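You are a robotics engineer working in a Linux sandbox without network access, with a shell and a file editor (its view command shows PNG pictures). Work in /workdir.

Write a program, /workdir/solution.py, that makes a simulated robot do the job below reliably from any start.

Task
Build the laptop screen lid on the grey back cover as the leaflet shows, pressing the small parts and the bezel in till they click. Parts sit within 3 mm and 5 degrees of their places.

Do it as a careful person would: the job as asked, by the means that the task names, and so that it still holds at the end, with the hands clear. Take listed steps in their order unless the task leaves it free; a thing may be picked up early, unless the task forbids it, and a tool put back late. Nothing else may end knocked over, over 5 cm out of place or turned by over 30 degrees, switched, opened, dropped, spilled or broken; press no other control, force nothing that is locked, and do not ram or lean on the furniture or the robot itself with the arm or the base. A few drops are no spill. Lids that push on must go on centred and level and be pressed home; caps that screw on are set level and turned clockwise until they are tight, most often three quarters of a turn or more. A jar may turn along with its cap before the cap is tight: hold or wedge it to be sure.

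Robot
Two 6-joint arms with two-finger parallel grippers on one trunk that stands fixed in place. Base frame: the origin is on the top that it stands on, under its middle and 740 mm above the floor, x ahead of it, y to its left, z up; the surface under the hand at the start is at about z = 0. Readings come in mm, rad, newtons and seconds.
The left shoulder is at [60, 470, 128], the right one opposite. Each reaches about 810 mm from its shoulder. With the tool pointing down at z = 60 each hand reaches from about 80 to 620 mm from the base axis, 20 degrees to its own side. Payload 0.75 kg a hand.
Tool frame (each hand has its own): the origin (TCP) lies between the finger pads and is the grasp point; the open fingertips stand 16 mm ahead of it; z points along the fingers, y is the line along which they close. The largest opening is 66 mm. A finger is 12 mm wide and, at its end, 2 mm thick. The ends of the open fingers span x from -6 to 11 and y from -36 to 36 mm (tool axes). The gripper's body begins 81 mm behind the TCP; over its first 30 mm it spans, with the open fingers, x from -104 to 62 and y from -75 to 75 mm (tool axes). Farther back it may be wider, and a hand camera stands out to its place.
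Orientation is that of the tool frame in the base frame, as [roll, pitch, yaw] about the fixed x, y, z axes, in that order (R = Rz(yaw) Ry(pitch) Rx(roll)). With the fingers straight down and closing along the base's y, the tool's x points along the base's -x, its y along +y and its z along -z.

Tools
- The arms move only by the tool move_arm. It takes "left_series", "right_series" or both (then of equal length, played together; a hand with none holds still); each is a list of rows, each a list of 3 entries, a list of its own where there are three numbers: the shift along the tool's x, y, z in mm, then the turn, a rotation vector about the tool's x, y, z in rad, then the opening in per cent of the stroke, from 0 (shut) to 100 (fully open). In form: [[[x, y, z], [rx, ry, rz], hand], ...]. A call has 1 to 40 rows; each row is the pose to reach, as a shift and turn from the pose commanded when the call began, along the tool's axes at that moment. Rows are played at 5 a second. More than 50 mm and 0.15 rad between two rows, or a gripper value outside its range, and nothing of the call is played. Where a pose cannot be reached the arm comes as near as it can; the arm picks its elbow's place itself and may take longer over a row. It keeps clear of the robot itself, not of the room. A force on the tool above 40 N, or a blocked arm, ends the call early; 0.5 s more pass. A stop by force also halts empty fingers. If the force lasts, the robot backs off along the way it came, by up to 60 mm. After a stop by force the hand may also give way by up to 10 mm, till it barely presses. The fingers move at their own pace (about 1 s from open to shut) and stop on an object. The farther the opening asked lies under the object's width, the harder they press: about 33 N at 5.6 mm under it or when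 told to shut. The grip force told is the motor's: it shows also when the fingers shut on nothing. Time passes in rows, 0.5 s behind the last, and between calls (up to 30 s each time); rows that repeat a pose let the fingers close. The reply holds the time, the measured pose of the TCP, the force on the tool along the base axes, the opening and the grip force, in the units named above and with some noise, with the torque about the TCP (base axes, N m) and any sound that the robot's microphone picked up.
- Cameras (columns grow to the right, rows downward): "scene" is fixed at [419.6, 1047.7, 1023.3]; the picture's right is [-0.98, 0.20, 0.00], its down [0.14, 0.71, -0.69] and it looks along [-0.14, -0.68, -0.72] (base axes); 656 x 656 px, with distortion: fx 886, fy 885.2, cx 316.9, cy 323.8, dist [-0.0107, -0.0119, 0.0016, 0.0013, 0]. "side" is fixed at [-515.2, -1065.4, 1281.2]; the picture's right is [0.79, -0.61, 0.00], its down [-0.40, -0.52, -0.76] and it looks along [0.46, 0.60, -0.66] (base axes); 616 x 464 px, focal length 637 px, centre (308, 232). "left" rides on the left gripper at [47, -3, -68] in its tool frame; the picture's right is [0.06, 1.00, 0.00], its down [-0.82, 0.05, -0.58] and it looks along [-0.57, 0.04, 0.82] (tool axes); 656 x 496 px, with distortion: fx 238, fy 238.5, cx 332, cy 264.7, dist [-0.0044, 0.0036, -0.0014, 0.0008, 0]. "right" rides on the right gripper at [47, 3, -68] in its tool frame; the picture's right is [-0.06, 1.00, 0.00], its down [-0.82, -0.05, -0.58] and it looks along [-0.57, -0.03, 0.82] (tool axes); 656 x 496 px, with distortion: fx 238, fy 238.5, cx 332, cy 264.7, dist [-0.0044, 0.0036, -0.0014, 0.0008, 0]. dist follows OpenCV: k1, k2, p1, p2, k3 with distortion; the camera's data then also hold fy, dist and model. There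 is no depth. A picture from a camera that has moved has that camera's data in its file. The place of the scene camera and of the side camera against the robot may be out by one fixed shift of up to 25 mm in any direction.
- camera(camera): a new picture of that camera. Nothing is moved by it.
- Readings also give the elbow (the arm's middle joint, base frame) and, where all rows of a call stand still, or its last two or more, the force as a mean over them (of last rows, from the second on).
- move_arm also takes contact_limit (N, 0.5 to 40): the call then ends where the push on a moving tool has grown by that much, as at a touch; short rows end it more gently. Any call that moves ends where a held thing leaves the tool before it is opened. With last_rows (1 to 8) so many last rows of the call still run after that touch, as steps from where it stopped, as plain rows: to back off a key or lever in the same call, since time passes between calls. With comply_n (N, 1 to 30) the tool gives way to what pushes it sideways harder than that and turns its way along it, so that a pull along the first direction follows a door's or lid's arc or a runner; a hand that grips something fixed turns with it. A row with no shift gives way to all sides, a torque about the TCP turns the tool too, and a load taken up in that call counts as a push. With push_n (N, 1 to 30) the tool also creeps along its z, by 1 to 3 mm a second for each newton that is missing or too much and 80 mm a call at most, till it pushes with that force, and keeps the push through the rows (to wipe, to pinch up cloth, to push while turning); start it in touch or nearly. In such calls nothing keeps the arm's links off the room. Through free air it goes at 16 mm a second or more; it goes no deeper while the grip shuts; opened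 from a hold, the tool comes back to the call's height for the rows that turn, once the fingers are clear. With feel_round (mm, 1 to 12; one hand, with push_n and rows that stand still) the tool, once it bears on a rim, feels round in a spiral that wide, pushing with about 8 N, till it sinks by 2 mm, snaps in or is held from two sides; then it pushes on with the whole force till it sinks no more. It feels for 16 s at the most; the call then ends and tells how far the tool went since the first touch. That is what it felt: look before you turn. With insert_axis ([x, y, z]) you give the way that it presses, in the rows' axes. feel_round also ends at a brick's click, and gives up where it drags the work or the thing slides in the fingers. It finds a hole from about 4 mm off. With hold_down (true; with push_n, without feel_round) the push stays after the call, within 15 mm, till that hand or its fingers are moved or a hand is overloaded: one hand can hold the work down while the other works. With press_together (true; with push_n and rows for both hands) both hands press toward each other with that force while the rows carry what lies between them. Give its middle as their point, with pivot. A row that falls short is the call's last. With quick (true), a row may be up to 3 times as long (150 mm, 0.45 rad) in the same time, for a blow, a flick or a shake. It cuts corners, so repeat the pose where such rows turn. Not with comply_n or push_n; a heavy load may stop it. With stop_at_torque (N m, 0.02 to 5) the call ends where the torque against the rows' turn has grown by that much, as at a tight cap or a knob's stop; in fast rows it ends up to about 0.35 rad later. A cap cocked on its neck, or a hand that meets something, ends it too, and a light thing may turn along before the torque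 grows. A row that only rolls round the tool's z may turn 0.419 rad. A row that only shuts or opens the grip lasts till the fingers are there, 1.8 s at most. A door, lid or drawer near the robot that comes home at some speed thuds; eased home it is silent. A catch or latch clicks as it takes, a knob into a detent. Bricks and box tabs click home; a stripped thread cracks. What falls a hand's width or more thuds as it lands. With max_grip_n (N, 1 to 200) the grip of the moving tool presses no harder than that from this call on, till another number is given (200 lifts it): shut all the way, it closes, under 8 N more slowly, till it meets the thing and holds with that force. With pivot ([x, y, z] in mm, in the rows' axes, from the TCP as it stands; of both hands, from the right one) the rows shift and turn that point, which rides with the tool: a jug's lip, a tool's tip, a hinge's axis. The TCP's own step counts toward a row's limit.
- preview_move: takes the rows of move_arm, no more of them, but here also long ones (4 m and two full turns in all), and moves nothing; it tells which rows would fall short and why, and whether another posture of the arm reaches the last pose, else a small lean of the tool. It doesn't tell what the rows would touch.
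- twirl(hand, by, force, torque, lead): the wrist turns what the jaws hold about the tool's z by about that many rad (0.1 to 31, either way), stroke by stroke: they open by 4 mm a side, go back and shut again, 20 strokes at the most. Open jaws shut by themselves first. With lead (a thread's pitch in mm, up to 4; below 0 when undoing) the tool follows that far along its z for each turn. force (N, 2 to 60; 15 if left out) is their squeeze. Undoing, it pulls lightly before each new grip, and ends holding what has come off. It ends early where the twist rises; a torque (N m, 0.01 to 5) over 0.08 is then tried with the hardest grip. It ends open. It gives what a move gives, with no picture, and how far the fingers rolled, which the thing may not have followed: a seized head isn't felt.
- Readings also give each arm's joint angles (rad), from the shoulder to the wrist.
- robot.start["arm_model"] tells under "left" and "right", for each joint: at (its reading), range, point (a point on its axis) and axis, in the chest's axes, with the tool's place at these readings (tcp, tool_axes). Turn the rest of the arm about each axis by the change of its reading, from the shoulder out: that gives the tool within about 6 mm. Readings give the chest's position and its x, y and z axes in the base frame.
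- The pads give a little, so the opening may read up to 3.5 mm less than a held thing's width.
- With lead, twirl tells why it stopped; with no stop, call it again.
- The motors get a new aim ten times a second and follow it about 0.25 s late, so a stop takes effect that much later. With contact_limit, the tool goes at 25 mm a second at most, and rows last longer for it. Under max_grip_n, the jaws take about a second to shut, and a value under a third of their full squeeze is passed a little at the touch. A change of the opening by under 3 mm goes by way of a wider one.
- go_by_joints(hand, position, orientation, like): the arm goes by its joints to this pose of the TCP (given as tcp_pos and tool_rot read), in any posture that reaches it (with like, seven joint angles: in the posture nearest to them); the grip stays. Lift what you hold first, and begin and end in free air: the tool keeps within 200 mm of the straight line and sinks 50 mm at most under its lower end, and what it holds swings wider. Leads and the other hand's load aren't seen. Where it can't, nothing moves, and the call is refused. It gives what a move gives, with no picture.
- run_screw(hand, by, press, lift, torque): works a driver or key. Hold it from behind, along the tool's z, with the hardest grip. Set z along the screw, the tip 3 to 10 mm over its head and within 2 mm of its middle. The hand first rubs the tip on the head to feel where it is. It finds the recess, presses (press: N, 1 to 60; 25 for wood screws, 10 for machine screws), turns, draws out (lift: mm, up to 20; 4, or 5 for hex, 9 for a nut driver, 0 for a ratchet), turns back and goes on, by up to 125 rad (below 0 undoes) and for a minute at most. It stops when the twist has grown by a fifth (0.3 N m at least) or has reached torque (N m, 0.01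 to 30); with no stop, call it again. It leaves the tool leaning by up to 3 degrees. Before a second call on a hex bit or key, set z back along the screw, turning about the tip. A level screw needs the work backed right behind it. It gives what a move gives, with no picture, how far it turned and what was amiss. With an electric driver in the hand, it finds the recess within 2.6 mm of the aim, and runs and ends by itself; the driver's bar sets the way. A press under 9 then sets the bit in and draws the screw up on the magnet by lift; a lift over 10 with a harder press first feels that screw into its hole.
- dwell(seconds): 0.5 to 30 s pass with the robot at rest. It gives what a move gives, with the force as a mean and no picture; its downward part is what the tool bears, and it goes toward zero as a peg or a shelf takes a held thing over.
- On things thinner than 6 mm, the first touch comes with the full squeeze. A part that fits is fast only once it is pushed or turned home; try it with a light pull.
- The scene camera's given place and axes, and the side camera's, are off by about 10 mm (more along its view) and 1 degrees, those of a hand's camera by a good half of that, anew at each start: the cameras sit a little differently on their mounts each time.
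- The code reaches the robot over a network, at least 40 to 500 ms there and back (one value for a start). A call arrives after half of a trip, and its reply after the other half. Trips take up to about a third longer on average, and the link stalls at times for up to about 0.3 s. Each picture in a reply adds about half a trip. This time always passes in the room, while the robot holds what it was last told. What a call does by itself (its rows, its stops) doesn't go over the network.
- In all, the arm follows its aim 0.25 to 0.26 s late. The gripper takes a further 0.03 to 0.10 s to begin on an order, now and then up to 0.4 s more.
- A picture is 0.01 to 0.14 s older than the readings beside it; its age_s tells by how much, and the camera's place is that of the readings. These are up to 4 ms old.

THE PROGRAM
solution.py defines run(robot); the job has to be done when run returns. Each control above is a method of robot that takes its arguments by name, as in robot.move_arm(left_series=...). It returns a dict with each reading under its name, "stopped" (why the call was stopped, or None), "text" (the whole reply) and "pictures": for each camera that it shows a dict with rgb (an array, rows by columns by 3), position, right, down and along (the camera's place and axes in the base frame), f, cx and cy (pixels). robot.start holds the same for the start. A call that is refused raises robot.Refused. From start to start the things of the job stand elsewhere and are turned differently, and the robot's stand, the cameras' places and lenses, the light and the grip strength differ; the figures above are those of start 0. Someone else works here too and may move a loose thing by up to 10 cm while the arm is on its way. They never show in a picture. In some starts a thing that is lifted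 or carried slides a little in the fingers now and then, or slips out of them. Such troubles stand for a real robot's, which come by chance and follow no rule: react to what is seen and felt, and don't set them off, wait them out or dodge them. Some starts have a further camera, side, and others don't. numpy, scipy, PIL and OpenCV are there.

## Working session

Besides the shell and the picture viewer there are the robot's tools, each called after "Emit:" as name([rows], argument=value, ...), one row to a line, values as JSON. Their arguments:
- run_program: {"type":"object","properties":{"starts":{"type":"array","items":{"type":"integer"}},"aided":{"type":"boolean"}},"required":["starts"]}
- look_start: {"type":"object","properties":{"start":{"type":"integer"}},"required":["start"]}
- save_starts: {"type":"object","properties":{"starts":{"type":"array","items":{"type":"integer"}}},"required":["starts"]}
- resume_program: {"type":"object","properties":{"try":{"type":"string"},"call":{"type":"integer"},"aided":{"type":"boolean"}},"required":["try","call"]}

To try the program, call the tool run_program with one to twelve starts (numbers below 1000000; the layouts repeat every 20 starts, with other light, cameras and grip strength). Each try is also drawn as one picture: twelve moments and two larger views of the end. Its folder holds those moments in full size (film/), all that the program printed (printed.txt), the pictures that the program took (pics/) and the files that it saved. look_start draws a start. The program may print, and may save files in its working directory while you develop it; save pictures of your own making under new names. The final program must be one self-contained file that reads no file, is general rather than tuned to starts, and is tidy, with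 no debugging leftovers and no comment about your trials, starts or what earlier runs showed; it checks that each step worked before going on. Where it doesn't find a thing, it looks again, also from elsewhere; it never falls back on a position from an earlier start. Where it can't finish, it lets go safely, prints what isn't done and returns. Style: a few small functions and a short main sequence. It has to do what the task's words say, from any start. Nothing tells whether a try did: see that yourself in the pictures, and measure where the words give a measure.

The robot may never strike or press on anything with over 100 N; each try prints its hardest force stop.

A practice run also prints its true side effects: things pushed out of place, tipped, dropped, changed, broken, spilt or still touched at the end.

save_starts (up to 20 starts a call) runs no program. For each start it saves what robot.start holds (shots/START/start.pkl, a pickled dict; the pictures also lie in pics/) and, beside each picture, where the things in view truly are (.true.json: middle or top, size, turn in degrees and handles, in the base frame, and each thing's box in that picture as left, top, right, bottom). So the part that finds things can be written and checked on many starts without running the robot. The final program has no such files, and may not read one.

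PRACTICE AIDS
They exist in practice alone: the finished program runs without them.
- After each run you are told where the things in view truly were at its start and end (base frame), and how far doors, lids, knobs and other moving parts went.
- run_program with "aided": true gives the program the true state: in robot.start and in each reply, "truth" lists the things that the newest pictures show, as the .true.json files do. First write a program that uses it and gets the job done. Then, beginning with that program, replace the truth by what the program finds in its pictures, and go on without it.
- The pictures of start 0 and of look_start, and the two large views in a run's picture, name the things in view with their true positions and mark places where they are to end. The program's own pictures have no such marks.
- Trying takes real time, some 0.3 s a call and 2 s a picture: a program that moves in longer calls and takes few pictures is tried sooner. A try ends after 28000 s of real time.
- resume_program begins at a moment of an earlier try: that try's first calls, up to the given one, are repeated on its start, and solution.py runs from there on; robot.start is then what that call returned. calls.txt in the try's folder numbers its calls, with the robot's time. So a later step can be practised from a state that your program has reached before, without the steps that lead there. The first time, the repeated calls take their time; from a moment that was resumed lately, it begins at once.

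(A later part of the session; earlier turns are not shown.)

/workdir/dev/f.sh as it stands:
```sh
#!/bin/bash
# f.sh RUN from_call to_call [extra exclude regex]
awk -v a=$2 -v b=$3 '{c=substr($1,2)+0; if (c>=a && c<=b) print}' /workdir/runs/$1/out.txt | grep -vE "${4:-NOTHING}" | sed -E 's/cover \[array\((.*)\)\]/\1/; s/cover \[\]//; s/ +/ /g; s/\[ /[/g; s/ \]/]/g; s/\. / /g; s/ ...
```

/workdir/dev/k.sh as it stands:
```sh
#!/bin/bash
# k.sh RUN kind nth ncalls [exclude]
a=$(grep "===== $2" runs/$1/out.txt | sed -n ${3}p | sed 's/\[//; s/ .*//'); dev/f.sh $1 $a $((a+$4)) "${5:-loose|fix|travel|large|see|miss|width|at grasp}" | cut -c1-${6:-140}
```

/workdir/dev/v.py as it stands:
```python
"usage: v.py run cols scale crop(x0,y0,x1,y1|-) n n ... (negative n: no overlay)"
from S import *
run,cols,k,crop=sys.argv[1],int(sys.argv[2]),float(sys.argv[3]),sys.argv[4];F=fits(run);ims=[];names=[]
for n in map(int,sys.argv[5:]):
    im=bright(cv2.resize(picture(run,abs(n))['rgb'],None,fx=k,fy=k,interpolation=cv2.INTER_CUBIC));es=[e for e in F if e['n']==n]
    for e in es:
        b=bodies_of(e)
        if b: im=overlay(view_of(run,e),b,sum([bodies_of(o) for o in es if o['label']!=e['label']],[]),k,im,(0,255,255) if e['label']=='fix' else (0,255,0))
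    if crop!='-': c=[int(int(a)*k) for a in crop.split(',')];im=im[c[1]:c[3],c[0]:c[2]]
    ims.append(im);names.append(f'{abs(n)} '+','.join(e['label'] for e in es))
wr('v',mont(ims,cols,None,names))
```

Emit:
run_program(starts=[0,1,2,4,5,6,8,14,15,16,17,18], aided=true)

```text
start 0: the program ran to its end; ended at 1029 s after 545 calls; force stops 0; side effects: none; picture: runs/018_start0/film.png
truly, at the start (base frame, mm): new display panel middle [352.0, 73.0, 25.0], turned 7.0 degrees; left lid hinge middle [387.0, 324.0, 5.0], turned -4.0 degrees; hinge cap middle [130.0, 186.0, 4.0], turned -77.0 degrees; copper aerial middle [143.0, 117.0, 3.0], turned 63.0 degrees; white wire clip middle [258.0, -132.0, 3.0], turned -44.0 degrees; right lid hinge middle [518.0, -50.0, 5.0], turned 0.0 degrees; hinge cap middle [353.0, -167.0, 4.0], turned -88.0 degrees; copper aerial middle [169.0, -87.0, 3.0], turned -110.0 degrees; white wire clip middle [227.0, 137.0, 3.0], turned 168.0 degrees; green webcam board middle [363.0, 474.0, 3.0], turned 136.0 degrees; pink microphone middle [162.0, -187.0, 3.0], turned -168.0 degrees; gold lid catch middle [212.0, -172.0, 3.0], turned 37.0 degrees; new black bezel middle [375.0, -306.0, 17.0], turned 1.0 degrees; red bumper middle [141.0, 331.0, 4.0], turned -64.0 degrees; red bumper middle [489.0, -171.0, 4.0], turned -65.0 degrees; grey back cover middle [363.0, 50.0, 11.0], turned -90.0 degrees
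truly, at the end (base frame, mm): new display panel middle [367.0, 50.0, 23.0], turned -90.0 degrees; left lid hinge middle [309.0, 165.0, 14.0], turned -90.0 degrees; hinge cap middle [253.0, 161.0, 16.0], turned -90.0 degrees; copper aerial middle [455.0, -35.0, 12.0], turned 89.0 degrees; white wire clip middle [275.0, -6.0, 12.0], turned -90.0 degrees; right lid hinge middle [309.0, -67.0, 14.0], turned -90.0 degrees; hinge cap middle [253.0, -63.0, 16.0], turned -90.0 degrees; copper aerial middle [454.0, 135.0, 12.0], turned 90.0 degrees; green webcam board middle [455.0, 50.0, 12.0], turned 90.0 degrees; new black bezel middle [363.0, 50.0, 14.0], turned -90.0 degrees; red bumper middle [453.0, 175.0, 18.0], turned -90.0 degrees; red bumper middle [453.0, -77.0, 18.0], turned 89.0 degrees; thumb nut middle [388.0, 782.0, 63.0], turned -90.0 degrees; red brace middle [388.0, 850.0, 52.0], turned -90.0 degrees; drive caddy middle [388.0, 850.0, 43.0], turned -90.0 degrees

start 1: the program ran to its end; ended at 1043 s after 555 calls; force stops 0; side effects: none; picture: runs/018_start1/film.png
truly, at the start (base frame, mm): new display panel middle [312.0, 199.0, 26.0], turned 104.0 degrees; left lid hinge middle [518.0, 51.0, 5.0], turned -180.0 degrees; hinge cap middle [90.0, 27.0, 4.0], turned -48.0 degrees; copper aerial middle [182.0, -108.0, 3.0], turned -94.0 degrees; white wire clip middle [201.0, -33.0, 3.0], turned 65.0 degrees; right lid hinge middle [396.0, -496.0, 5.0], turned -178.0 degrees; hinge cap middle [109.0, -193.0, 4.0], turned 139.0 degrees; copper aerial middle [524.0, -282.0, 3.0], turned -80.0 degrees; white wire clip middle [142.0, 61.0, 3.0], turned -39.0 degrees; green webcam board middle [486.0, 215.0, 3.0], turned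 42.0 degrees; pink microphone middle [150.0, -342.0, 3.0], turned 122.0 degrees; gold lid catch middle [195.0, -198.0, 3.0], turned -16.0 degrees; new black bezel middle [378.0, -415.0, 17.0], turned 0.0 degrees; red bumper middle [392.0, 425.0, 4.0], turned 2.0 degrees; red bumper middle [424.0, -386.0, 4.0], turned 148.0 degrees; grey back cover middle [363.0, -50.0, 11.0], turned -90.0 degrees
truly, at the end (base frame, mm): new display panel middle [366.0, -49.0, 23.0], turned -89.0 degrees; left lid hinge middle [308.0, 65.0, 14.0], turned -89.0 degrees; hinge cap middle [252.0, 61.0, 16.0], turned -89.0 degrees; copper aerial middle [454.0, 36.0, 12.0], turned -88.0 degrees; white wire clip middle [274.0, 4.0, 12.0], turned 91.0 degrees; right lid hinge middle [310.0, -166.0, 14.0], turned -89.0 degrees; hinge cap middle [254.0, -163.0, 16.0], turned 91.0 degrees; copper aerial middle [455.0, -134.0, 12.0], turned -89.0 degrees; white wire clip middle [275.0, -106.0, 12.0], turned -89.0 degrees; green webcam board middle [454.0, -49.0, 12.0], turned -90.0 degrees; gold lid catch middle [455.0, -95.0, 12.0], turned 91.0 degrees; new black bezel middle [363.0, -50.0, 14.0], turned -90.0 degrees; red bumper middle [452.0, 77.0, 18.0], turned 90.0 degrees; red bumper middle [454.0, -175.0, 18.0], turned 90.0 degrees; red brace middle [388.0, 750.0, 52.0], turned -90.0 degrees; drive caddy middle [388.0, 750.0, 43.0], turned -90.0 degrees

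start 2: the program ran to its end; ended at 1025 s after 542 calls; force stops 0; side effects: none; picture: runs/018_start2/film.png
truly, at the start (base frame, mm): new display panel middle [264.0, 301.0, 23.0], turned 108.0 degrees; left lid hinge middle [517.0, 90.0, 5.0], turned 180.0 degrees; hinge cap middle [197.0, -195.0, 4.0], turned 159.0 degrees; copper aerial middle [373.0, 145.0, 3.0], turned -170.0 degrees; white wire clip middle [146.0, 67.0, 3.0], turned -79.0 degrees; right lid hinge middle [518.0, -150.0, 5.0], turned 0.0 degrees; hinge cap middle [398.0, -287.0, 4.0], turned 15.0 degrees; copper aerial middle [327.0, -278.0, 3.0], turned 7.0 degrees; white wire clip middle [116.0, -206.0, 3.0], turned 63.0 degrees; green webcam board middle [83.0, -13.0, 3.0], turned 32.0 degrees; pink microphone middle [61.0, -120.0, 3.0], turned -20.0 degrees; gold lid catch middle [233.0, -242.0, 3.0], turned 40.0 degrees; new black bezel middle [376.0, -417.0, 17.0], turned 1.0 degrees; red bumper middle [222.0, -95.0, 4.0], turned 87.0 degrees; red bumper middle [393.0, -445.0, 4.0], turned -54.0 degrees; grey back cover middle [363.0, -50.0, 11.0], turned -90.0 degrees
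truly, at the end (base frame, mm): new display panel middle [367.0, -49.0, 23.0], turned -90.0 degrees; left lid hinge middle [309.0, 66.0, 14.0], turned -90.0 degrees; hinge cap middle [253.0, -162.0, 16.0], turned 90.0 degrees; copper aerial middle [454.0, 36.0, 12.0], turned 90.0 degrees; white wire clip middle [275.0, -105.0, 12.0], turned -89.0 degrees; right lid hinge middle [309.0, -165.0, 14.0], turned -89.0 degrees; hinge cap middle [253.0, 62.0, 16.0], turned 90.0 degrees; copper aerial middle [455.0, -134.0, 12.0], turned -90.0 degrees; white wire clip middle [274.0, 5.0, 12.0], turned 90.0 degrees; green webcam board middle [455.0, -49.0, 12.0], turned -90.0 degrees; pink microphone middle [455.0, -3.0, 12.0], turned -91.0 degrees; gold lid catch middle [455.0, -95.0, 12.0], turned -90.0 degrees; new black bezel middle [363.0, -49.0, 14.0], turned -90.0 degrees; red bumper middle [454.0, -175.0, 18.0], turned 90.0 degrees; red bumper middle [453.0, 77.0, 18.0], turned 90.0 degrees; blue air duct middle [411.0, 750.0, 27.0], turned -90.0 degrees
the lid does not show as it should

start 4: the program ran to its end; ended at 1385 s after 769 calls; force stops 0; side effects: none; picture: runs/018_start4/film.png
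truly, at the start (base frame, mm): new display panel middle [290.0, 145.0, 25.0], turned -21.0 degrees; left lid hinge middle [468.0, 101.0, 5.0], turned -180.0 degrees; hinge cap middle [164.0, -45.0, 4.0], turned 70.0 degrees; copper aerial middle [390.0, 225.0, 3.0], turned -54.0 degrees; white wire clip middle [109.0, -111.0, 3.0], turned 18.0 degrees; right lid hinge middle [468.0, -100.0, 5.0], turned 0.0 degrees; hinge cap middle [103.0, 58.0, 4.0], turned -81.0 degrees; copper aerial middle [238.0, -237.0, 3.0], turned 16.0 degrees; white wire clip middle [462.0, -329.0, 3.0], turned -81.0 degrees; green webcam board middle [89.0, 198.0, 3.0], turned -107.0 degrees; pink microphone middle [156.0, -237.0, 3.0], turned -96.0 degrees; gold lid catch middle [361.0, -345.0, 3.0], turned 25.0 degrees; new black bezel middle [328.0, -365.0, 17.0], turned 0.0 degrees; red bumper middle [487.0, 235.0, 4.0], turned 23.0 degrees; red bumper middle [320.0, -247.0, 4.0], turned 121.0 degrees; grey back cover middle [313.0, 0.0, 11.0], turned -90.0 degrees
truly, at the end (base frame, mm): new display panel middle [316.0, -1.0, 23.0], turned -90.0 degrees; left lid hinge middle [259.0, 115.0, 14.0], turned -90.0 degrees; hinge cap middle [203.0, -112.0, 16.0], turned -90.0 degrees; copper aerial middle [405.0, 84.0, 12.0], turned -90.0 degrees; white wire clip middle [224.0, -55.0, 12.0], turned -90.0 degrees; right lid hinge middle [259.0, -116.0, 14.0], turned -90.0 degrees; hinge cap middle [203.0, 112.0, 16.0], turned -90.0 degrees; copper aerial middle [404.0, -86.0, 12.0], turned -90.0 degrees; white wire clip middle [225.0, 55.0, 12.0], turned -90.0 degrees; green webcam board middle [405.0, -1.0, 12.0], turned 90.0 degrees; pink microphone middle [405.0, 45.0, 12.0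], turned 90.0 degrees; gold lid catch middle [405.0, -47.0, 12.0], turned -90.0 degrees; new black bezel middle [313.0, 0.0, 14.0], turned -90.0 degrees; red bumper middle [404.0, 125.0, 18.0], turned -90.0 degrees; red bumper middle [403.0, -127.0, 18.0], turned 90.0 degrees; thumb nut middle [338.0, 732.0, 63.0], turned -90.0 degrees
the bumper is not where it was seen
the bumper did not click
the bumper is not in the fingers as it should be
the bumper is not in the fingers as it should be
the bumper did not click

start 5: the program ran to its end; ended at 1004 s after 536 calls; force stops 0; side effects: none; picture: runs/018_start5/film.png
truly, at the start (base frame, mm): new display panel middle [360.0, 388.0, 22.0], turned 171.0 degrees; left lid hinge middle [468.0, 51.0, 5.0], turned -180.0 degrees; hinge cap middle [134.0, 17.0, 4.0], turned 146.0 degrees; copper aerial middle [192.0, 222.0, 3.0], turned -72.0 degrees; white wire clip middle [170.0, -171.0, 3.0], turned 33.0 degrees; right lid hinge middle [523.0, -368.0, 5.0], turned -97.0 degrees; hinge cap middle [233.0, -249.0, 4.0], turned 41.0 degrees; copper aerial middle [182.0, -270.0, 3.0], turned 77.0 degrees; white wire clip middle [351.0, -264.0, 3.0], turned 142.0 degrees; green webcam board middle [263.0, 179.0, 3.0], turned -43.0 degrees; pink microphone middle [335.0, -365.0, 3.0], turned -87.0 degrees; gold lid catch middle [460.0, -194.0, 3.0], turned 77.0 degrees; new black bezel middle [328.0, -415.0, 17.0], turned 0.0 degrees; red bumper middle [86.0, -17.0, 4.0], turned -33.0 degrees; red bumper middle [419.0, -274.0, 4.0], turned 73.0 degrees; grey back cover middle [313.0, -50.0, 11.0], turned -90.0 degrees
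truly, at the end (base frame, mm): new display panel middle [317.0, -50.0, 23.0], turned -90.0 degrees; left lid hinge middle [259.0, 65.0, 14.0], turned -90.0 degrees; hinge cap middle [203.0, 61.0, 16.0], turned 90.0 degrees; copper aerial middle [404.0, 35.0, 12.0], turned 90.0 degrees; right lid hinge middle [259.0, -167.0, 14.0], turned -90.0 degrees; hinge cap middle [203.0, -162.0, 16.0], turned -90.0 degrees; copper aerial middle [405.0, -135.0, 12.0], turned -90.0 degrees; white wire clip middle [224.0, 4.0, 12.0], turned 90.0 degrees; green webcam board middle [405.0, -50.0, 12.0], turned 90.0 degrees; pink microphone middle [405.0, -4.0, 12.0], turned 90.0 degrees; new black bezel middle [313.0, -50.0, 14.0], turned -90.0 degrees; red bumper middle [403.0, 76.0, 18.0], turned 89.0 degrees; red bumper middle [404.0, -176.0, 18.0], turned -90.0 degrees; thumb nut middle [338.0, 682.0, 63.0], turned -90.0 degrees; red brace middle [338.0, 750.0, 52.0], turned -90.0 degrees; drive caddy middle [338.0, 750.0, 43.0], turned -90.0 degrees

start 6: the program ran to its end; ended at 1088 s after 567 calls; force stops 0; side effects: none; picture: runs/018_start6/film.png
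truly, at the start (base frame, mm): new display panel middle [297.0, 242.0, 25.0], turned 61.0 degrees; left lid hinge middle [518.0, 100.0, 5.0], turned -180.0 degrees; hinge cap middle [193.0, 109.0, 4.0], turned 47.0 degrees; copper aerial middle [518.0, -8.0, 3.0], turned -10.0 degrees; white wire clip middle [159.0, 57.0, 3.0], turned -57.0 degrees; right lid hinge middle [518.0, -100.0, 5.0], turned 0.0 degrees; hinge cap middle [247.0, -212.0, 4.0], turned -117.0 degrees; copper aerial middle [344.0, -362.0, 3.0], turned 83.0 degrees; white wire clip middle [171.0, -49.0, 3.0], turned 1.0 degrees; green webcam board middle [514.0, 247.0, 3.0], turned -148.0 degrees; pink microphone middle [403.0, -325.0, 3.0], turned -92.0 degrees; gold lid catch middle [437.0, -219.0, 3.0], turned 103.0 degrees; new black bezel middle [378.0, -365.0, 17.0], turned 0.0 degrees; red bumper middle [126.0, -17.0, 4.0], turned -151.0 degrees; red bumper middle [374.0, -239.0, 4.0], turned -170.0 degrees; grey back cover middle [363.0, 0.0, 11.0], turned -90.0 degrees
truly, at the end (base frame, mm): new display panel middle [366.0, 1.0, 23.0], turned -90.0 degrees; left lid hinge middle [309.0, 116.0, 14.0], turned -90.0 degrees; hinge cap middle [253.0, 112.0, 16.0], turned -90.0 degrees; copper aerial middle [455.0, 86.0, 12.0], turned 90.0 degrees; white wire clip middle [274.0, 55.0, 12.0], turned -90.0 degrees; right lid hinge middle [309.0, -115.0, 14.0], turned -90.0 degrees; hinge cap middle [253.0, -112.0, 16.0], turned 90.0 degrees; copper aerial middle [455.0, -84.0, 12.0], turned 89.0 degrees; white wire clip middle [275.0, -55.0, 12.0], turned -90.0 degrees; green webcam board middle [455.0, 1.0, 12.0], turned 90.0 degrees; pink microphone middle [455.0, 47.0, 12.0],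 turned -90.0 degrees; new black bezel middle [364.0, 0.0, 14.0], turned -90.0 degrees; red bumper middle [454.0, 126.0, 18.0], turned 90.0 degrees; red bumper middle [453.0, -126.0, 18.0], turned 90.0 degrees; thumb nut middle [388.0, 732.0, 63.0], turned -90.0 degrees; red brace middle [388.0, 800.0, 52.0], turned -90.0 degrees
the aerial is not where it was seen
the lid does not show as it should

start 8: the program ran to its end; ended at 1010 s after 541 calls; force stops 1, the hardest at 42 N; side effects: none; picture: runs/018_start8/film.png
truly, at the start (base frame, mm): new display panel middle [403.0, 396.0, 20.0], turned -85.0 degrees; left lid hinge middle [518.0, 100.0, 5.0], turned -180.0 degrees; hinge cap middle [428.0, 211.0, 4.0], turned -112.0 degrees; copper aerial middle [176.0, 267.0, 3.0], turned 13.0 degrees; white wire clip middle [147.0, 35.0, 3.0], turned -123.0 degrees; right lid hinge middle [518.0, -100.0, 5.0], turned 0.0 degrees; hinge cap middle [345.0, -335.0, 4.0], turned -149.0 degrees; copper aerial middle [119.0, -175.0, 3.0], turned 160.0 degrees; white wire clip middle [341.0, -246.0, 3.0], turned -93.0 degrees; green webcam board middle [212.0, 47.0, 3.0], turned 95.0 degrees; pink microphone middle [396.0, -256.0, 3.0], turned 174.0 degrees; gold lid catch middle [424.0, -201.0, 3.0], turned 154.0 degrees; new black bezel middle [377.0, -382.0, 14.0], turned -2.0 degrees; red bumper middle [276.0, 211.0, 4.0], turned -148.0 degrees; red bumper middle [305.0, -187.0, 4.0], turned 164.0 degrees; grey back cover middle [363.0, 0.0, 11.0], turned -90.0 degrees
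truly, at the end (base frame, mm): new display panel middle [366.0, 1.0, 23.0], turned -90.0 degrees; left lid hinge middle [309.0, 116.0, 14.0], turned -90.0 degrees; hinge cap middle [253.0, 112.0, 16.0], turned 90.0 degrees; copper aerial middle [455.0, 85.0, 12.0], turned -90.0 degrees; white wire clip middle [274.0, 55.0, 12.0], turned -90.0 degrees; right lid hinge middle [309.0, -116.0, 14.0], turned -90.0 degrees; hinge cap middle [253.0, -112.0, 16.0], turned 90.0 degrees; copper aerial middle [455.0, -85.0, 12.0], turned -90.0 degrees; white wire clip middle [274.0, -55.0, 12.0], turned -90.0 degrees; green webcam board middle [455.0, 0.0, 12.0], turned -90.0 degrees; pink microphone middle [455.0, 46.0, 12.0], turned -90.0 degrees; new black bezel middle [363.0, 0.0, 14.0], turned -90.0 degrees; red bumper middle [453.0, 126.0, 18.0], turned 90.0 degrees; red bumper middle [454.0, -126.0, 18.0], turned 90.0 degrees; thumb nut middle [388.0, 732.0, 63.0], turned -90.0 degrees; red brace middle [388.0, 800.0, 52.0], turned -90.0 degrees
the left arm was stopped: stopped in row 3 (left hand): the force on the tool passed its limit at 42 N (the readings are from after the stop); the commanded pose is now the measured one
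the panel is not where it was seen

start 14: the program ran to its end; ended at 1066 s after 572 calls; force stops 0; side effects: none; picture: runs/018_start14/film.png
truly, at the start (base frame, mm): new display panel middle [364.0, -11.0, 27.0], turned 46.0 degrees; left lid hinge middle [518.0, 1.0, 5.0], turned -180.0 degrees; hinge cap middle [183.0, 148.0, 4.0], turned -40.0 degrees; copper aerial middle [417.0, 309.0, 3.0], turned 74.0 degrees; white wire clip middle [210.0, 44.0, 3.0], turned -75.0 degrees; right lid hinge middle [518.0, -200.0, 5.0], turned 0.0 degrees; hinge cap middle [184.0, -109.0, 4.0], turned -81.0 degrees; copper aerial middle [181.0, -221.0, 3.0], turned -104.0 degrees; white wire clip middle [449.0, -312.0, 3.0], turned -107.0 degrees; green webcam board middle [141.0, 48.0, 3.0], turned 59.0 degrees; pink microphone middle [213.0, -269.0, 3.0], turned 35.0 degrees; gold lid catch middle [380.0, -317.0, 3.0], turned -86.0 degrees; new black bezel middle [378.0, -465.0, 17.0], turned 0.0 degrees; red bumper middle [364.0, 237.0, 4.0], turned 117.0 degrees; red bumper middle [553.0, -371.0, 4.0], turned -143.0 degrees; grey back cover middle [363.0, -100.0, 11.0], turned -90.0 degrees
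truly, at the end (base frame, mm): new display panel middle [366.0, -100.0, 23.0], turned -90.0 degrees; left lid hinge middle [309.0, 16.0, 14.0], turned -90.0 degrees; hinge cap middle [252.0, -212.0, 16.0], turned -90.0 degrees; copper aerial middle [455.0, -16.0, 12.0], turned -90.0 degrees; white wire clip middle [275.0, -45.0, 12.0], turned -90.0 degrees; right lid hinge middle [308.0, -215.0, 14.0], turned -90.0 degrees; hinge cap middle [253.0, 12.0, 16.0], turned -90.0 degrees; copper aerial middle [454.0, -186.0, 12.0], turned 89.0 degrees; green webcam board middle [455.0, -101.0, 12.0], turned -90.0 degrees; pink microphone middle [455.0, -55.0, 12.0], turned -90.0 degrees; new black bezel middle [363.0, -100.0, 14.0], turned -90.0 degrees; red bumper middle [453.0, 26.0, 18.0], turned 90.0 degrees; red bumper middle [453.0, -226.0, 18.0], turned 90.0 degrees; thumb nut middle [388.0, 632.0, 63.0], turned -90.0 degrees; red brace middle [388.0, 700.0, 52.0], turned -90.0 degrees; drive caddy middle [388.0, 700.0, 43.0], turned -90.0 degrees

start 15: the program ran to its end; ended at 1919 s after 843 calls; force stops 0; side effects: none; picture: runs/018_start15/film.png
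truly, at the start (base frame, mm): new display panel middle [247.0, 241.0, 23.0], turned -125.0 degrees; left lid hinge middle [518.0, 1.0, 5.0], turned -180.0 degrees; hinge cap middle [278.0, 122.0, 4.0], turned -90.0 degrees; copper aerial middle [417.0, 152.0, 3.0], turned 85.0 degrees; white wire clip middle [483.0, 100.0, 3.0], turned 42.0 degrees; right lid hinge middle [581.0, -386.0, 5.0], turned 87.0 degrees; hinge cap middle [133.0, -115.0, 4.0], turned 161.0 degrees; copper aerial middle [489.0, -466.0, 3.0], turned 63.0 degrees; white wire clip middle [385.0, -291.0, 3.0], turned 12.0 degrees; green webcam board middle [122.0, 167.0, 3.0], turned -104.0 degrees; pink microphone middle [373.0, -541.0, 3.0], turned -68.0 degrees; gold lid catch middle [109.0, -214.0, 3.0], turned 101.0 degrees; new black bezel middle [378.0, -478.0, 14.0], turned -1.0 degrees; red bumper middle [343.0, -420.0, 4.0], turned -59.0 degrees; grey back cover middle [363.0, -100.0, 11.0], turned -90.0 degrees; screen lid leaflet middle [649.0, -100.0, 133.0], turned -90.0 degrees
truly, at the end (base frame, mm): new display panel middle [369.0, 501.0, 11.0], turned -180.0 degrees; left lid hinge middle [308.0, 16.0, 14.0], turned -90.0 degrees; hinge cap middle [278.0, 122.0, 4.0], turned -90.0 degrees; copper aerial middle [417.0, 152.0, 3.0], turned 85.0 degrees; white wire clip middle [483.0, 100.0, 3.0], turned 42.0 degrees; right lid hinge middle [581.0, -386.0, 5.0], turned 87.0 degrees; hinge cap middle [133.0, -115.0, 4.0], turned 161.0 degrees; copper aerial middle [489.0, -466.0, 3.0], turned 63.0 degrees; white wire clip middle [385.0, -291.0, 3.0], turned 12.0 degrees; green webcam board middle [122.0, 167.0, 3.0], turned -104.0 degrees; pink microphone middle [373.0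, -541.0, 3.0], turned -68.0 degrees; gold lid catch middle [109.0, -214.0, 3.0], turned 101.0 degrees; new black bezel middle [351.0, -522.0, 14.0], turned 120.0 degrees; red bumper middle [254.0, 186.0, 4.0], turned -130.0 degrees; red bumper middle [343.0, -420.0, 4.0], turned -59.0 degrees; open computer case middle [388.0, 700.0, 32.0], turned -90.0 degrees
the right arm was stopped: stopped in row 9 (right hand): the held thing left the tool; the commanded pose is now the measured one
no right hinge was found
no right hinge was found
no right hinge was found
no right hinge was found
no right hinge was found
no right hinge was found
no right hinge was found
no right hinge was found
not fitted: right hinge, aerial, aerial, microphone, webcam, catch, clip, clip, panel, bezel, cap, cap, bumper, bumper

start 16: the program ran to its end; ended at 1427 s after 822 calls; force stops 0; side effects: none; picture: runs/018_start16/film.png
truly, at the start (base frame, mm): new display panel middle [178.0, 244.0, 22.0], turned -129.0 degrees; left lid hinge middle [333.0, 388.0, 5.0], turned 35.0 degrees; hinge cap middle [66.0, 145.0, 4.0], turned 160.0 degrees; copper aerial middle [466.0, 170.0, 3.0], turned 179.0 degrees; right lid hinge middle [468.0, -50.0, 5.0], turned 0.0 degrees; hinge cap middle [327.0, -247.0, 4.0], turned 137.0 degrees; copper aerial middle [50.0, -158.0, 3.0], turned -153.0 degrees; white wire clip middle [384.0, -159.0, 3.0], turned 84.0 degrees; green webcam board middle [453.0, 254.0, 3.0], turned -157.0 degrees; pink microphone middle [355.0, -197.0, 3.0], turned -79.0 degrees; gold lid catch middle [312.0, -158.0, 3.0], turned -71.0 degrees; new black bezel middle [328.0, -315.0, 17.0], turned 0.0 degrees; red bumper middle [52.0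, 46.0, 4.0], turned -165.0 degrees; grey back cover middle [313.0, 50.0, 11.0], turned -90.0 degrees; screen lid leaflet middle [599.0, 50.0, 133.0], turned -90.0 degrees
truly, at the end (base frame, mm): new display panel middle [316.0, 50.0, 23.0], turned -90.0 degrees; left lid hinge middle [259.0, 165.0, 14.0], turned -90.0 degrees; hinge cap middle [203.0, 162.0, 16.0], turned 90.0 degrees; copper aerial middle [405.0, 135.0, 12.0], turned 90.0 degrees; right lid hinge middle [259.0, -66.0, 14.0], turned -90.0 degrees; hinge cap middle [203.0, -62.0, 16.0], turned 90.0 degrees; copper aerial middle [405.0, -35.0, 12.0], turned -90.0 degrees; green webcam board middle [405.0, 50.0, 12.0], turned 90.0 degrees; new black bezel middle [314.0, 50.0, 14.0], turned -90.0 degrees; red bumper middle [404.0, -76.0, 18.0], turned 91.0 degrees; red bumper middle [403.0, 176.0, 18.0], turned 90.0 degrees; thumb nut middle [338.0, 782.0, 63.0], turned -90.0 degrees; red brace middle [338.0, 850.0, 52.0], turned -90.0 degrees; drive caddy middle [338.0, 850.0, 43.0], turned -90.0 degrees; blue air duct middle [361.0, 850.0, 27.0], turned -90.0 degrees; open computer case middle [338.0, 850.0, 32.0], turned -90.0 degrees
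the bezel did not click
the bezel did not click
the bezel did not click
the fingers did not get down beside the bezel

start 17: the program ran to its end; ended at 1103 s after 581 calls; force stops 0; side effects: none; picture: runs/018_start17/film.png
truly, at the start (base frame, mm): new display panel middle [321.0, 230.0, 26.0], turned -156.0 degrees; left lid hinge middle [468.0, 151.0, 5.0], turned -180.0 degrees; hinge cap middle [277.0, 472.0, 4.0], turned -49.0 degrees; copper aerial middle [118.0, -16.0, 3.0], turned 132.0 degrees; white wire clip middle [132.0, 37.0, 3.0], turned 114.0 degrees; right lid hinge middle [544.0, -263.0, 5.0], turned -102.0 degrees; copper aerial middle [302.0, -158.0, 3.0], turned -10.0 degrees; white wire clip middle [459.0, -114.0, 3.0], turned -145.0 degrees; green webcam board middle [361.0, 321.0, 3.0], turned -82.0 degrees; pink microphone middle [81.0, -72.0, 3.0], turned 148.0 degrees; gold lid catch middle [166.0, 11.0, 3.0], turned -148.0 degrees; new black bezel middle [328.0, -315.0, 17.0], turned 0.0 degrees; red bumper middle [137.0, 107.0, 4.0], turned 35.0 degrees; red bumper middle [163.0, -32.0, 4.0], turned 3.0 degrees; grey back cover middle [313.0, 50.0, 11.0], turned -90.0 degrees; screen lid leaflet middle [599.0, 50.0, 133.0], turned -90.0 degrees
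truly, at the end (base frame, mm): new display panel middle [316.0, 51.0, 23.0], turned -90.0 degrees; left lid hinge middle [259.0, 166.0, 14.0], turned -90.0 degrees; hinge cap middle [203.0, 163.0, 16.0], turned -90.0 degrees; copper aerial middle [405.0, 135.0, 12.0], turned 90.0 degrees; white wire clip middle [224.0, 106.0, 12.0], turned 90.0 degrees; right lid hinge middle [258.0, -65.0, 14.0], turned -90.0 degrees; hinge cap middle [202.0, -61.0, 16.0], turned -90.0 degrees; copper aerial middle [404.0, -35.0, 12.0], turned 89.0 degrees; white wire clip middle [224.0, -4.0, 12.0], turned -90.0 degrees; green webcam board middle [404.0, 50.0, 12.0], turned -90.0 degrees; new black bezel middle [313.0, 51.0, 14.0], turned -90.0 degrees; red bumper middle [403.0, -75.0, 18.0], turned -90.0 degrees; red bumper middle [403.0, 177.0, 18.0], turned -90.0 degrees; drive caddy middle [338.0, 850.0, 43.0], turned -90.0 degrees; blue air duct middle [360.0, 850.0, 27.0], turned -90.0 degrees; open computer case middle [338.0, 850.0, 32.0], turned -90.0 degrees

start 18: the program ran to its end; ended at 1142 s after 550 calls; force stops 0; side effects: none; picture: runs/018_start18/film.png
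truly, at the start (base frame, mm): new display panel middle [355.0, 74.0, 26.0], turned 15.0 degrees; left lid hinge middle [518.0, 101.0, 5.0], turned -180.0 degrees; hinge cap middle [303.0, 224.0, 4.0], turned 166.0 degrees; copper aerial middle [104.0, -15.0, 3.0], turned -134.0 degrees; white wire clip middle [107.0, 34.0, 3.0], turned -28.0 degrees; right lid hinge middle [455.0, -225.0, 5.0], turned -85.0 degrees; hinge cap middle [249.0, -235.0, 4.0], turned -14.0 degrees; copper aerial middle [347.0, -191.0, 3.0], turned 122.0 degrees; white wire clip middle [391.0, -347.0, 3.0], turned 17.0 degrees; green webcam board middle [428.0, 234.0, 3.0], turned 169.0 degrees; pink microphone middle [226.0, -67.0, 3.0], turned -33.0 degrees; gold lid catch middle [500.0, -330.0, 3.0], turned 25.0 degrees; new black bezel middle [378.0, -365.0, 17.0], turned 0.0 degrees; red bumper middle [174.0, 173.0, 4.0], turned 42.0 degrees; red bumper middle [197.0, -131.0, 4.0], turned 90.0 degrees; grey back cover middle [363.0, 0.0, 11.0], turned -90.0 degrees
truly, at the end (base frame, mm): new display panel middle [367.0, 0.0, 23.0], turned -90.0 degrees; left lid hinge middle [308.0, 116.0, 14.0], turned -90.0 degrees; hinge cap middle [252.0, 112.0, 16.0], turned 90.0 degrees; copper aerial middle [454.0, 86.0, 12.0], turned -89.0 degrees; white wire clip middle [274.0, 55.0, 12.0], turned 90.0 degrees; right lid hinge middle [309.0, -115.0, 14.0], turned -89.0 degrees; hinge cap middle [253.0, -112.0, 16.0], turned -90.0 degrees; copper aerial middle [455.0, -84.0, 12.0], turned -90.0 degrees; green webcam board middle [455.0, 1.0, 12.0], turned 90.0 degrees; new black bezel middle [363.0, 0.0, 14.0], turned -90.0 degrees; red bumper middle [452.0, 127.0, 18.0], turned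 -90.0 degrees; red bumper middle [454.0, -125.0, 18.0], turned -90.0 degrees; thumb nut middle [388.0, 732.0, 63.0], turned -90.0 degrees; red brace middle [388.0, 800.0, 52.0], turned -90.0 degrees; drive caddy middle [388.0, 800.0, 43.0], turned -90.0 degrees; blue air duct middle [410.0, 800.0, 27.0], turned -90.0 degrees
```

```bash
cd /workdir
cat > dev/snd.sh <<'E'
#!/bin/bash
for r in /workdir/runs/$1_start${2:-*}; do echo -n "${r##*start}: "; grep -E "=====|heard|poke|press |TOUCH|PRINT" $r/out.txt | sed -E 's/.*===== (left |right )?(...).*/|\2/; s/.*heard: ([a-z, ]*).*/<\1>/; s/.*poke \[[^]]*\] ([0-9.]+).*/k\1/; s/.*press ([0-9.]+).*/p\1/; s/.*TOUCH.*//; s/.*PRINT.*/!/; s/snap/S/g; s/pop/P/g' | tr -d '\n' | sed 's/k3k7k10k13/K/g; s/k0k3k6k10/K/g' | cut -c1-520; echo; done
E
chmod +x dev/snd.sh; dev/snd.sh 018
```

```text
0: |hinp0p2<S>p0|hinp0<S>p1.5|aerp0p2<S>k0|aerp0p2<S>k0|micp0p2<S>k0|webp0p2<S>k0|catp0p2k0<S>k3|clip0<S>p2|clip0<S>p2|panp0p3|bezp0p3k3k7<S>k10k3k7k3k7k3k7|capp0<S>p2|capp0p0p2<S>p4|bump0p3<S>k0|bum<S>p0<P>k0<S>k3

1: |hinp0p2<S>p0|hinp0p2p0<S>p1.5|aerp0<S>p0|aerp0p2<S>k0|micp0p2<S>k0|webp0p2<S>k0|cat<S>p0|clip0p2<S>k0|clip0p2k0<S>k3|panp0p3|bezp0p3Kk3k7<S>k10k3k7k3k7|capp0<S>p2|capp0<S>p2|bump0p3<S>k0|bum<S>p0

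14: |hinp0p2p0<S>p1.5|hin<S>p0|aerp0p2<S>k0|aerp0p2<S>k0|micp0p2<S>k0|webp0p2<S>k0|catp0p2<S>k0|clip0p0<S>p2|clip0<S>p2|panp0p3|bezp0p3k3<S>k7k3k7k3k7k3k7|capp0<S>p2|capp0p0<S>p2|bump0<S>p3|bump0p3k0<S>k3

15: |hinp0<S>p1.5|hinp0p2!p0p2p0p2!p0p2!!!!!!!!

16: |hinp0p2p0<S>p1.5|hin<S>p0|aerp0p2<S>k0|aerp0p2<S>k0|micp0p2<S>k0|web<S>p0|catp0<S>p2|clip0<S>p2|cli<S>p0|panp0p3|bezp0p3KKKK!p0p3KKKK!p0p3KKKK!!p0p3k3k7<S>k10k3k7k3k7k3k7|capp0<S>p2|capp0<S>p2|bump0p3<S>k0|bump0p3<S>k0

17: |hinp0p2<S>p0|hinp0p2<S>p0|aerp0p2<S>k0|aerp0p2<S>k0|micp0p2<S>k0|webp0<S>p2|catp0<S>p2|clip0<S>p2|clip0<S>p2|panp0p3|bezp0p3k3<S>k7k3k7k3k7k3k7|cap<S>p0|cap<S>p0|bump0p3<S>k0|bump0p0p3k0<S>k3

18: |hinp0p2<S>p0|hin<S>p0|aer<S>p0|aerp0p2<S>k0|micp0<S>p0|webp0p2<S>k0|catp0p2<S>p0<P><S>k0|clip0<S>p2|cli<S>p0|panp0p3|bezp0p3k3<S>k7k3k7k3k7k3k7|cap<S>p0|cap<S>p0|bump0p3<S>k0|bump0p3<S>k0

2: |hinp0<S>p1.5|hin<S>p0|aerp0p2k0<S>k3|aerp0p2<S>k0|micp0p2k0<S>k3|webp0p2<S>k0|catp0p2<S>k0|clip0<S>p2|cli<S>p0|pan!p0p2p0p3|bezp0p3k3<S>k7k3k7k3k7k3k7|capp0p0<S>p2|capp0<S>p2|bum<S>p0|bump0p3k0<S>k3

4: |hinp0p2<S>p0|hin<S>p0|aerp0p2<S>k0|aerp0p2<S>k0|micp0p2<S>k0|webp0p2<S>k0|catp0p2<S>k0|cli<S>p0|clip0p2p0p2p0p2k0<S>k3|panp0p3|bezp0p3k3<S>k7k3k7k3k7k3k7|cap<S>p0|capp0p0<S>p2|bum!p0<S>p3<P><S>k0|bump0p3KK!!!p0p3KK!p0p3k0k3<S>k6

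5: |hin<S>p0|hinp0p2<S>p0|aerp0p2<S>k0|aerp0p2<S>k0|micp0p2<S>k0|webp0p2<S>k0|catp0<S>p2<P><S>k0|cli<S>p0|clip0<S>p2|panp0p3|bezp0p3Kk3k7<S>k10k3k7k3k7|capp0<S>p2|cap<S>p0|bump0<S>p3<P><S>k0|bump0p3<S>k0

6: |hinp0p2<S>p0|hin<S>p0|aerp0p2k0<S>k3|aer!p0p2<S>k0|micp0p2<S>|webp0<S>p2<P><S>k0|catp0p2<S>k0|cli<S>p0|clip0p2<S>k0|pan!p0p2p0p3|bezp0p3k3k7<S>k10k3k7k3k7k3k7|capp0<S>p2|capp0<S>p2|bump0p3<S>k0|bump0p3<S>k0

8: |hin<S>p0|hin<S>p0|aerp0p2<S>k0|aerp0p2<S>k0|micp0p2<S>k0|webp0p2<S>k0|catp0<S>p2<P><S>k0|clip0<S>p2|cli<S>p0|pan!!p0p3|bezp0p3k3<S>k7k3k7k3k7k3k7|capp0<S>p2|capp0p2p4k0<S>k2|bump0p0<S>p3|bump0p3<S>
```

```bash
cd /workdir && dev/k.sh 018_start16 bezel 1 70 "loose|fix|travel|large|width|at grasp|poke|miss" 130 | head -36; for r in 2 6; do grep -B3 "lid does not show" runs/018_start$r/out.txt | cut -c1-150; done
```

```text
[360] see panel 359 0.91/212 [2.6 -0.7 0.9 0.2 -1.6 -0.3] [5.6 -0.7 13.6 0.2 -1.6 -0.4]
[360] see panel 360 0.66/290 [-0.5 0.3 0.1 -0.2 0.1 -0.2] [5.2 -0.4 13.8 0 -1.5 -0.6]
[360] SITS panel [0.91, 0.66] [2.2 -0.4 1.8 0 -1.5 -0.6]
[360] TRUE panel [5 0 11 0 0 -1] tilt 2 [11.0, 38.0] est-true [0.2 -0.4 2.8] 
[360] ===== bezel
[360] == move bezel right 0.7 grasp [-86 0 6 0 0 -90] from [328.7 -318 12.7 0.1 0 90] to [313.7 46.4 9.1 0 0 -0]
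[363] see bezel 363 0.73/210 [-3.9 -0.8 -1.5 -0.3 0.1 0] [11.4 -365.3 11.2 0.2 0.3 90.1]
[366] see bezel 366 0.73/155 [1.7 0.5 -0.2 0.3 -0 0.1] [13.1 -364.8 11 0.2 0 90.2]
[369] see bezel 369 0.80/142 [0.7 0.2 0.6 0.5 0.2 -0] [13.7 -365.1 39.1 0.4 -0.4 90.1]
[369] TRUE bezel [15 -365 39 0 0 90] tilt 0 [39.0, 49.0] est-true [-1.3 -0.1 0.1] 
[371] side view 90 15 True 62
[374] see bezel 373 0.78/138 [0 -0.8 -0.1 0 -0.1 -0] [-5 0.2 32.5 -0.7 -0.2 0.8]
[374] see bezel 374 0.44/126 [-0.3 -0.4 -2 0 1.8 -0.1] [-5.3 -0.2 30.5 -0.6 1.6 0.6]
[374] TRUE bezel [-3 0 30 0 0 0] tilt 1 [30.0, 43.0] est-true [-2.3 -0.2 0.5] 
[383] see bezel 382 0.52/91 [-0.3 0.7 -1.2 0 0.8 0.2] [0.6 0.6 11 -0.3 1.2 -0.1]
[383] see bezel 383 0.40/123 [0.1 -0.4 1.5 0.4 -0.7 -0.1] [0.8 0.2 12.5 0 0.5 -0.2]
[383] TRUE bezel [2 0 16 0 0 0] tilt 1 [16.0, 29.0] est-true [-1.2 0.2 -3.5] 
[389] see bezel 388 0.64/112 [0.1 0.5 -1.5 -0.5 0.7 -0] [-0 -0.3 15.8 -0.4 0.3 -0.1]
[389] see bezel 389 0.36/107 [-0.1 0.6 1 0.3 -0.2 0] [-0 -0.3 15.8 -0.4 0.3 -0.1]
[389] TRUE bezel [1 1 19 0 0 0] tilt 2 [19.0, 38.0] est-true [-1 -1.3 -3.2] 
[394] see bezel 393 0.69/121 [-0.2 0.5 -0 -0.1 0 0.1] [0.4 1.7 13.9 0.7 0.6 -0.1]
[394] see bezel 394 0.47/141 [0.1 1.1 3.2 0.4 -1.6 -0] [0.5 2.8 17.1 1.2 -1 -0.1]
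[394] TRUE bezel [2 3 15 0 0 0] tilt 3 [15.0, 42.0] est-true [-1.5 -0.2 2.1] 
[401] see bezel 400 0.61/106 [0.1 1.2 -1.8 -0.6 1 0.2] [0.6 2.7 15.9 0 0.7 0.2]
[401] see bezel 401 0.38/115 [-0.2 -1.6 0.5 0.5 -0 -0.1] [0.6 2.7 15.9 0 0.7 0.2]
[401] TRUE bezel [2 1 18 0 0 0] tilt 2 [18.0, 40.0] est-true [-1.4 1.7 -2.1] 
[405] see bezel 404 0.64/112 [-0.1 0 -0.6 -0.2 0.1 -0.3] [0.3 1.1 15.8 0 0.3 -0.1]
[405] see bezel 405 0.36/197 [-0.1 -2.2 1.4 0.8 -0.4 -0.2] [0.3 1.1 15.8 0 0.3 -0.1]
[405] TRUE bezel [2 0 17 0 0 0] tilt 2 [17.0, 40.0] est-true [-1.7 1.1 -1.2] 
[406] press 0 [-0.7 -1.5 -2.8 -1.1 0.7 -0.1] [-1.7, -6.2, -0.3] 31.7
[406] TOUCH bezel [-0.7 -1.5 -2.8 -1.1 0.7 -0.1]
[407] press 3 [-0.8 -1.5 -4 -1.2 0.8 -0.1] [-1.8, -5.1, 4.8] 31.7
[413] see bezel 412 0.72/201 [-1.1 -0.7 -1 -0.4 0.5 -0] [-1.1 -0.7 8.8 -0.4 0.5 -0]
[413] see bezel 413 0.47/266 [0.1 0.8 0.4 0.1 0.2 0.1] [-1 0.1 9.2 -0.3 0.8 0]
[413] SITS bezel [0.72, 0.47] [-1 0.1 0.1 -0.3 0.8 0]
[413] TRUE bezel [1 -3 10 0 0 0] tilt 1 [10.0, 25.0] est-true [-2 3.1 -0.8] 
[310 615s] side view 90 15 True 69
[310 615s] travel right [ 367.8 -217.8   78.9    0.    15.   -87.1] [69.]
[312 619s]  fix left 312 0.94/19 [ 0.  -0.7 -0.1 -0.1  0.  -0. ]
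[312 619s] PRINT the lid does not show as it should
[342 696s] travel right [ 370.1 -175.1   74.9    0.    15.   -91.1] [67.]
[344 700s]  fix left 344 0.92/8 [-0.  -0.3 -0.1 -0.   0.  -0. ]
[344 700s]  fix left 344 0.93/9 [-0.  -0.3 -0.1 -0.  -0.   0. ]
[344 700s] PRINT the lid does not show as it should
```

```bash
cd /workdir && python3 dev/v.py 018_start16 2 1.4 - 412 413 394 360
```

```text
(no output)
```

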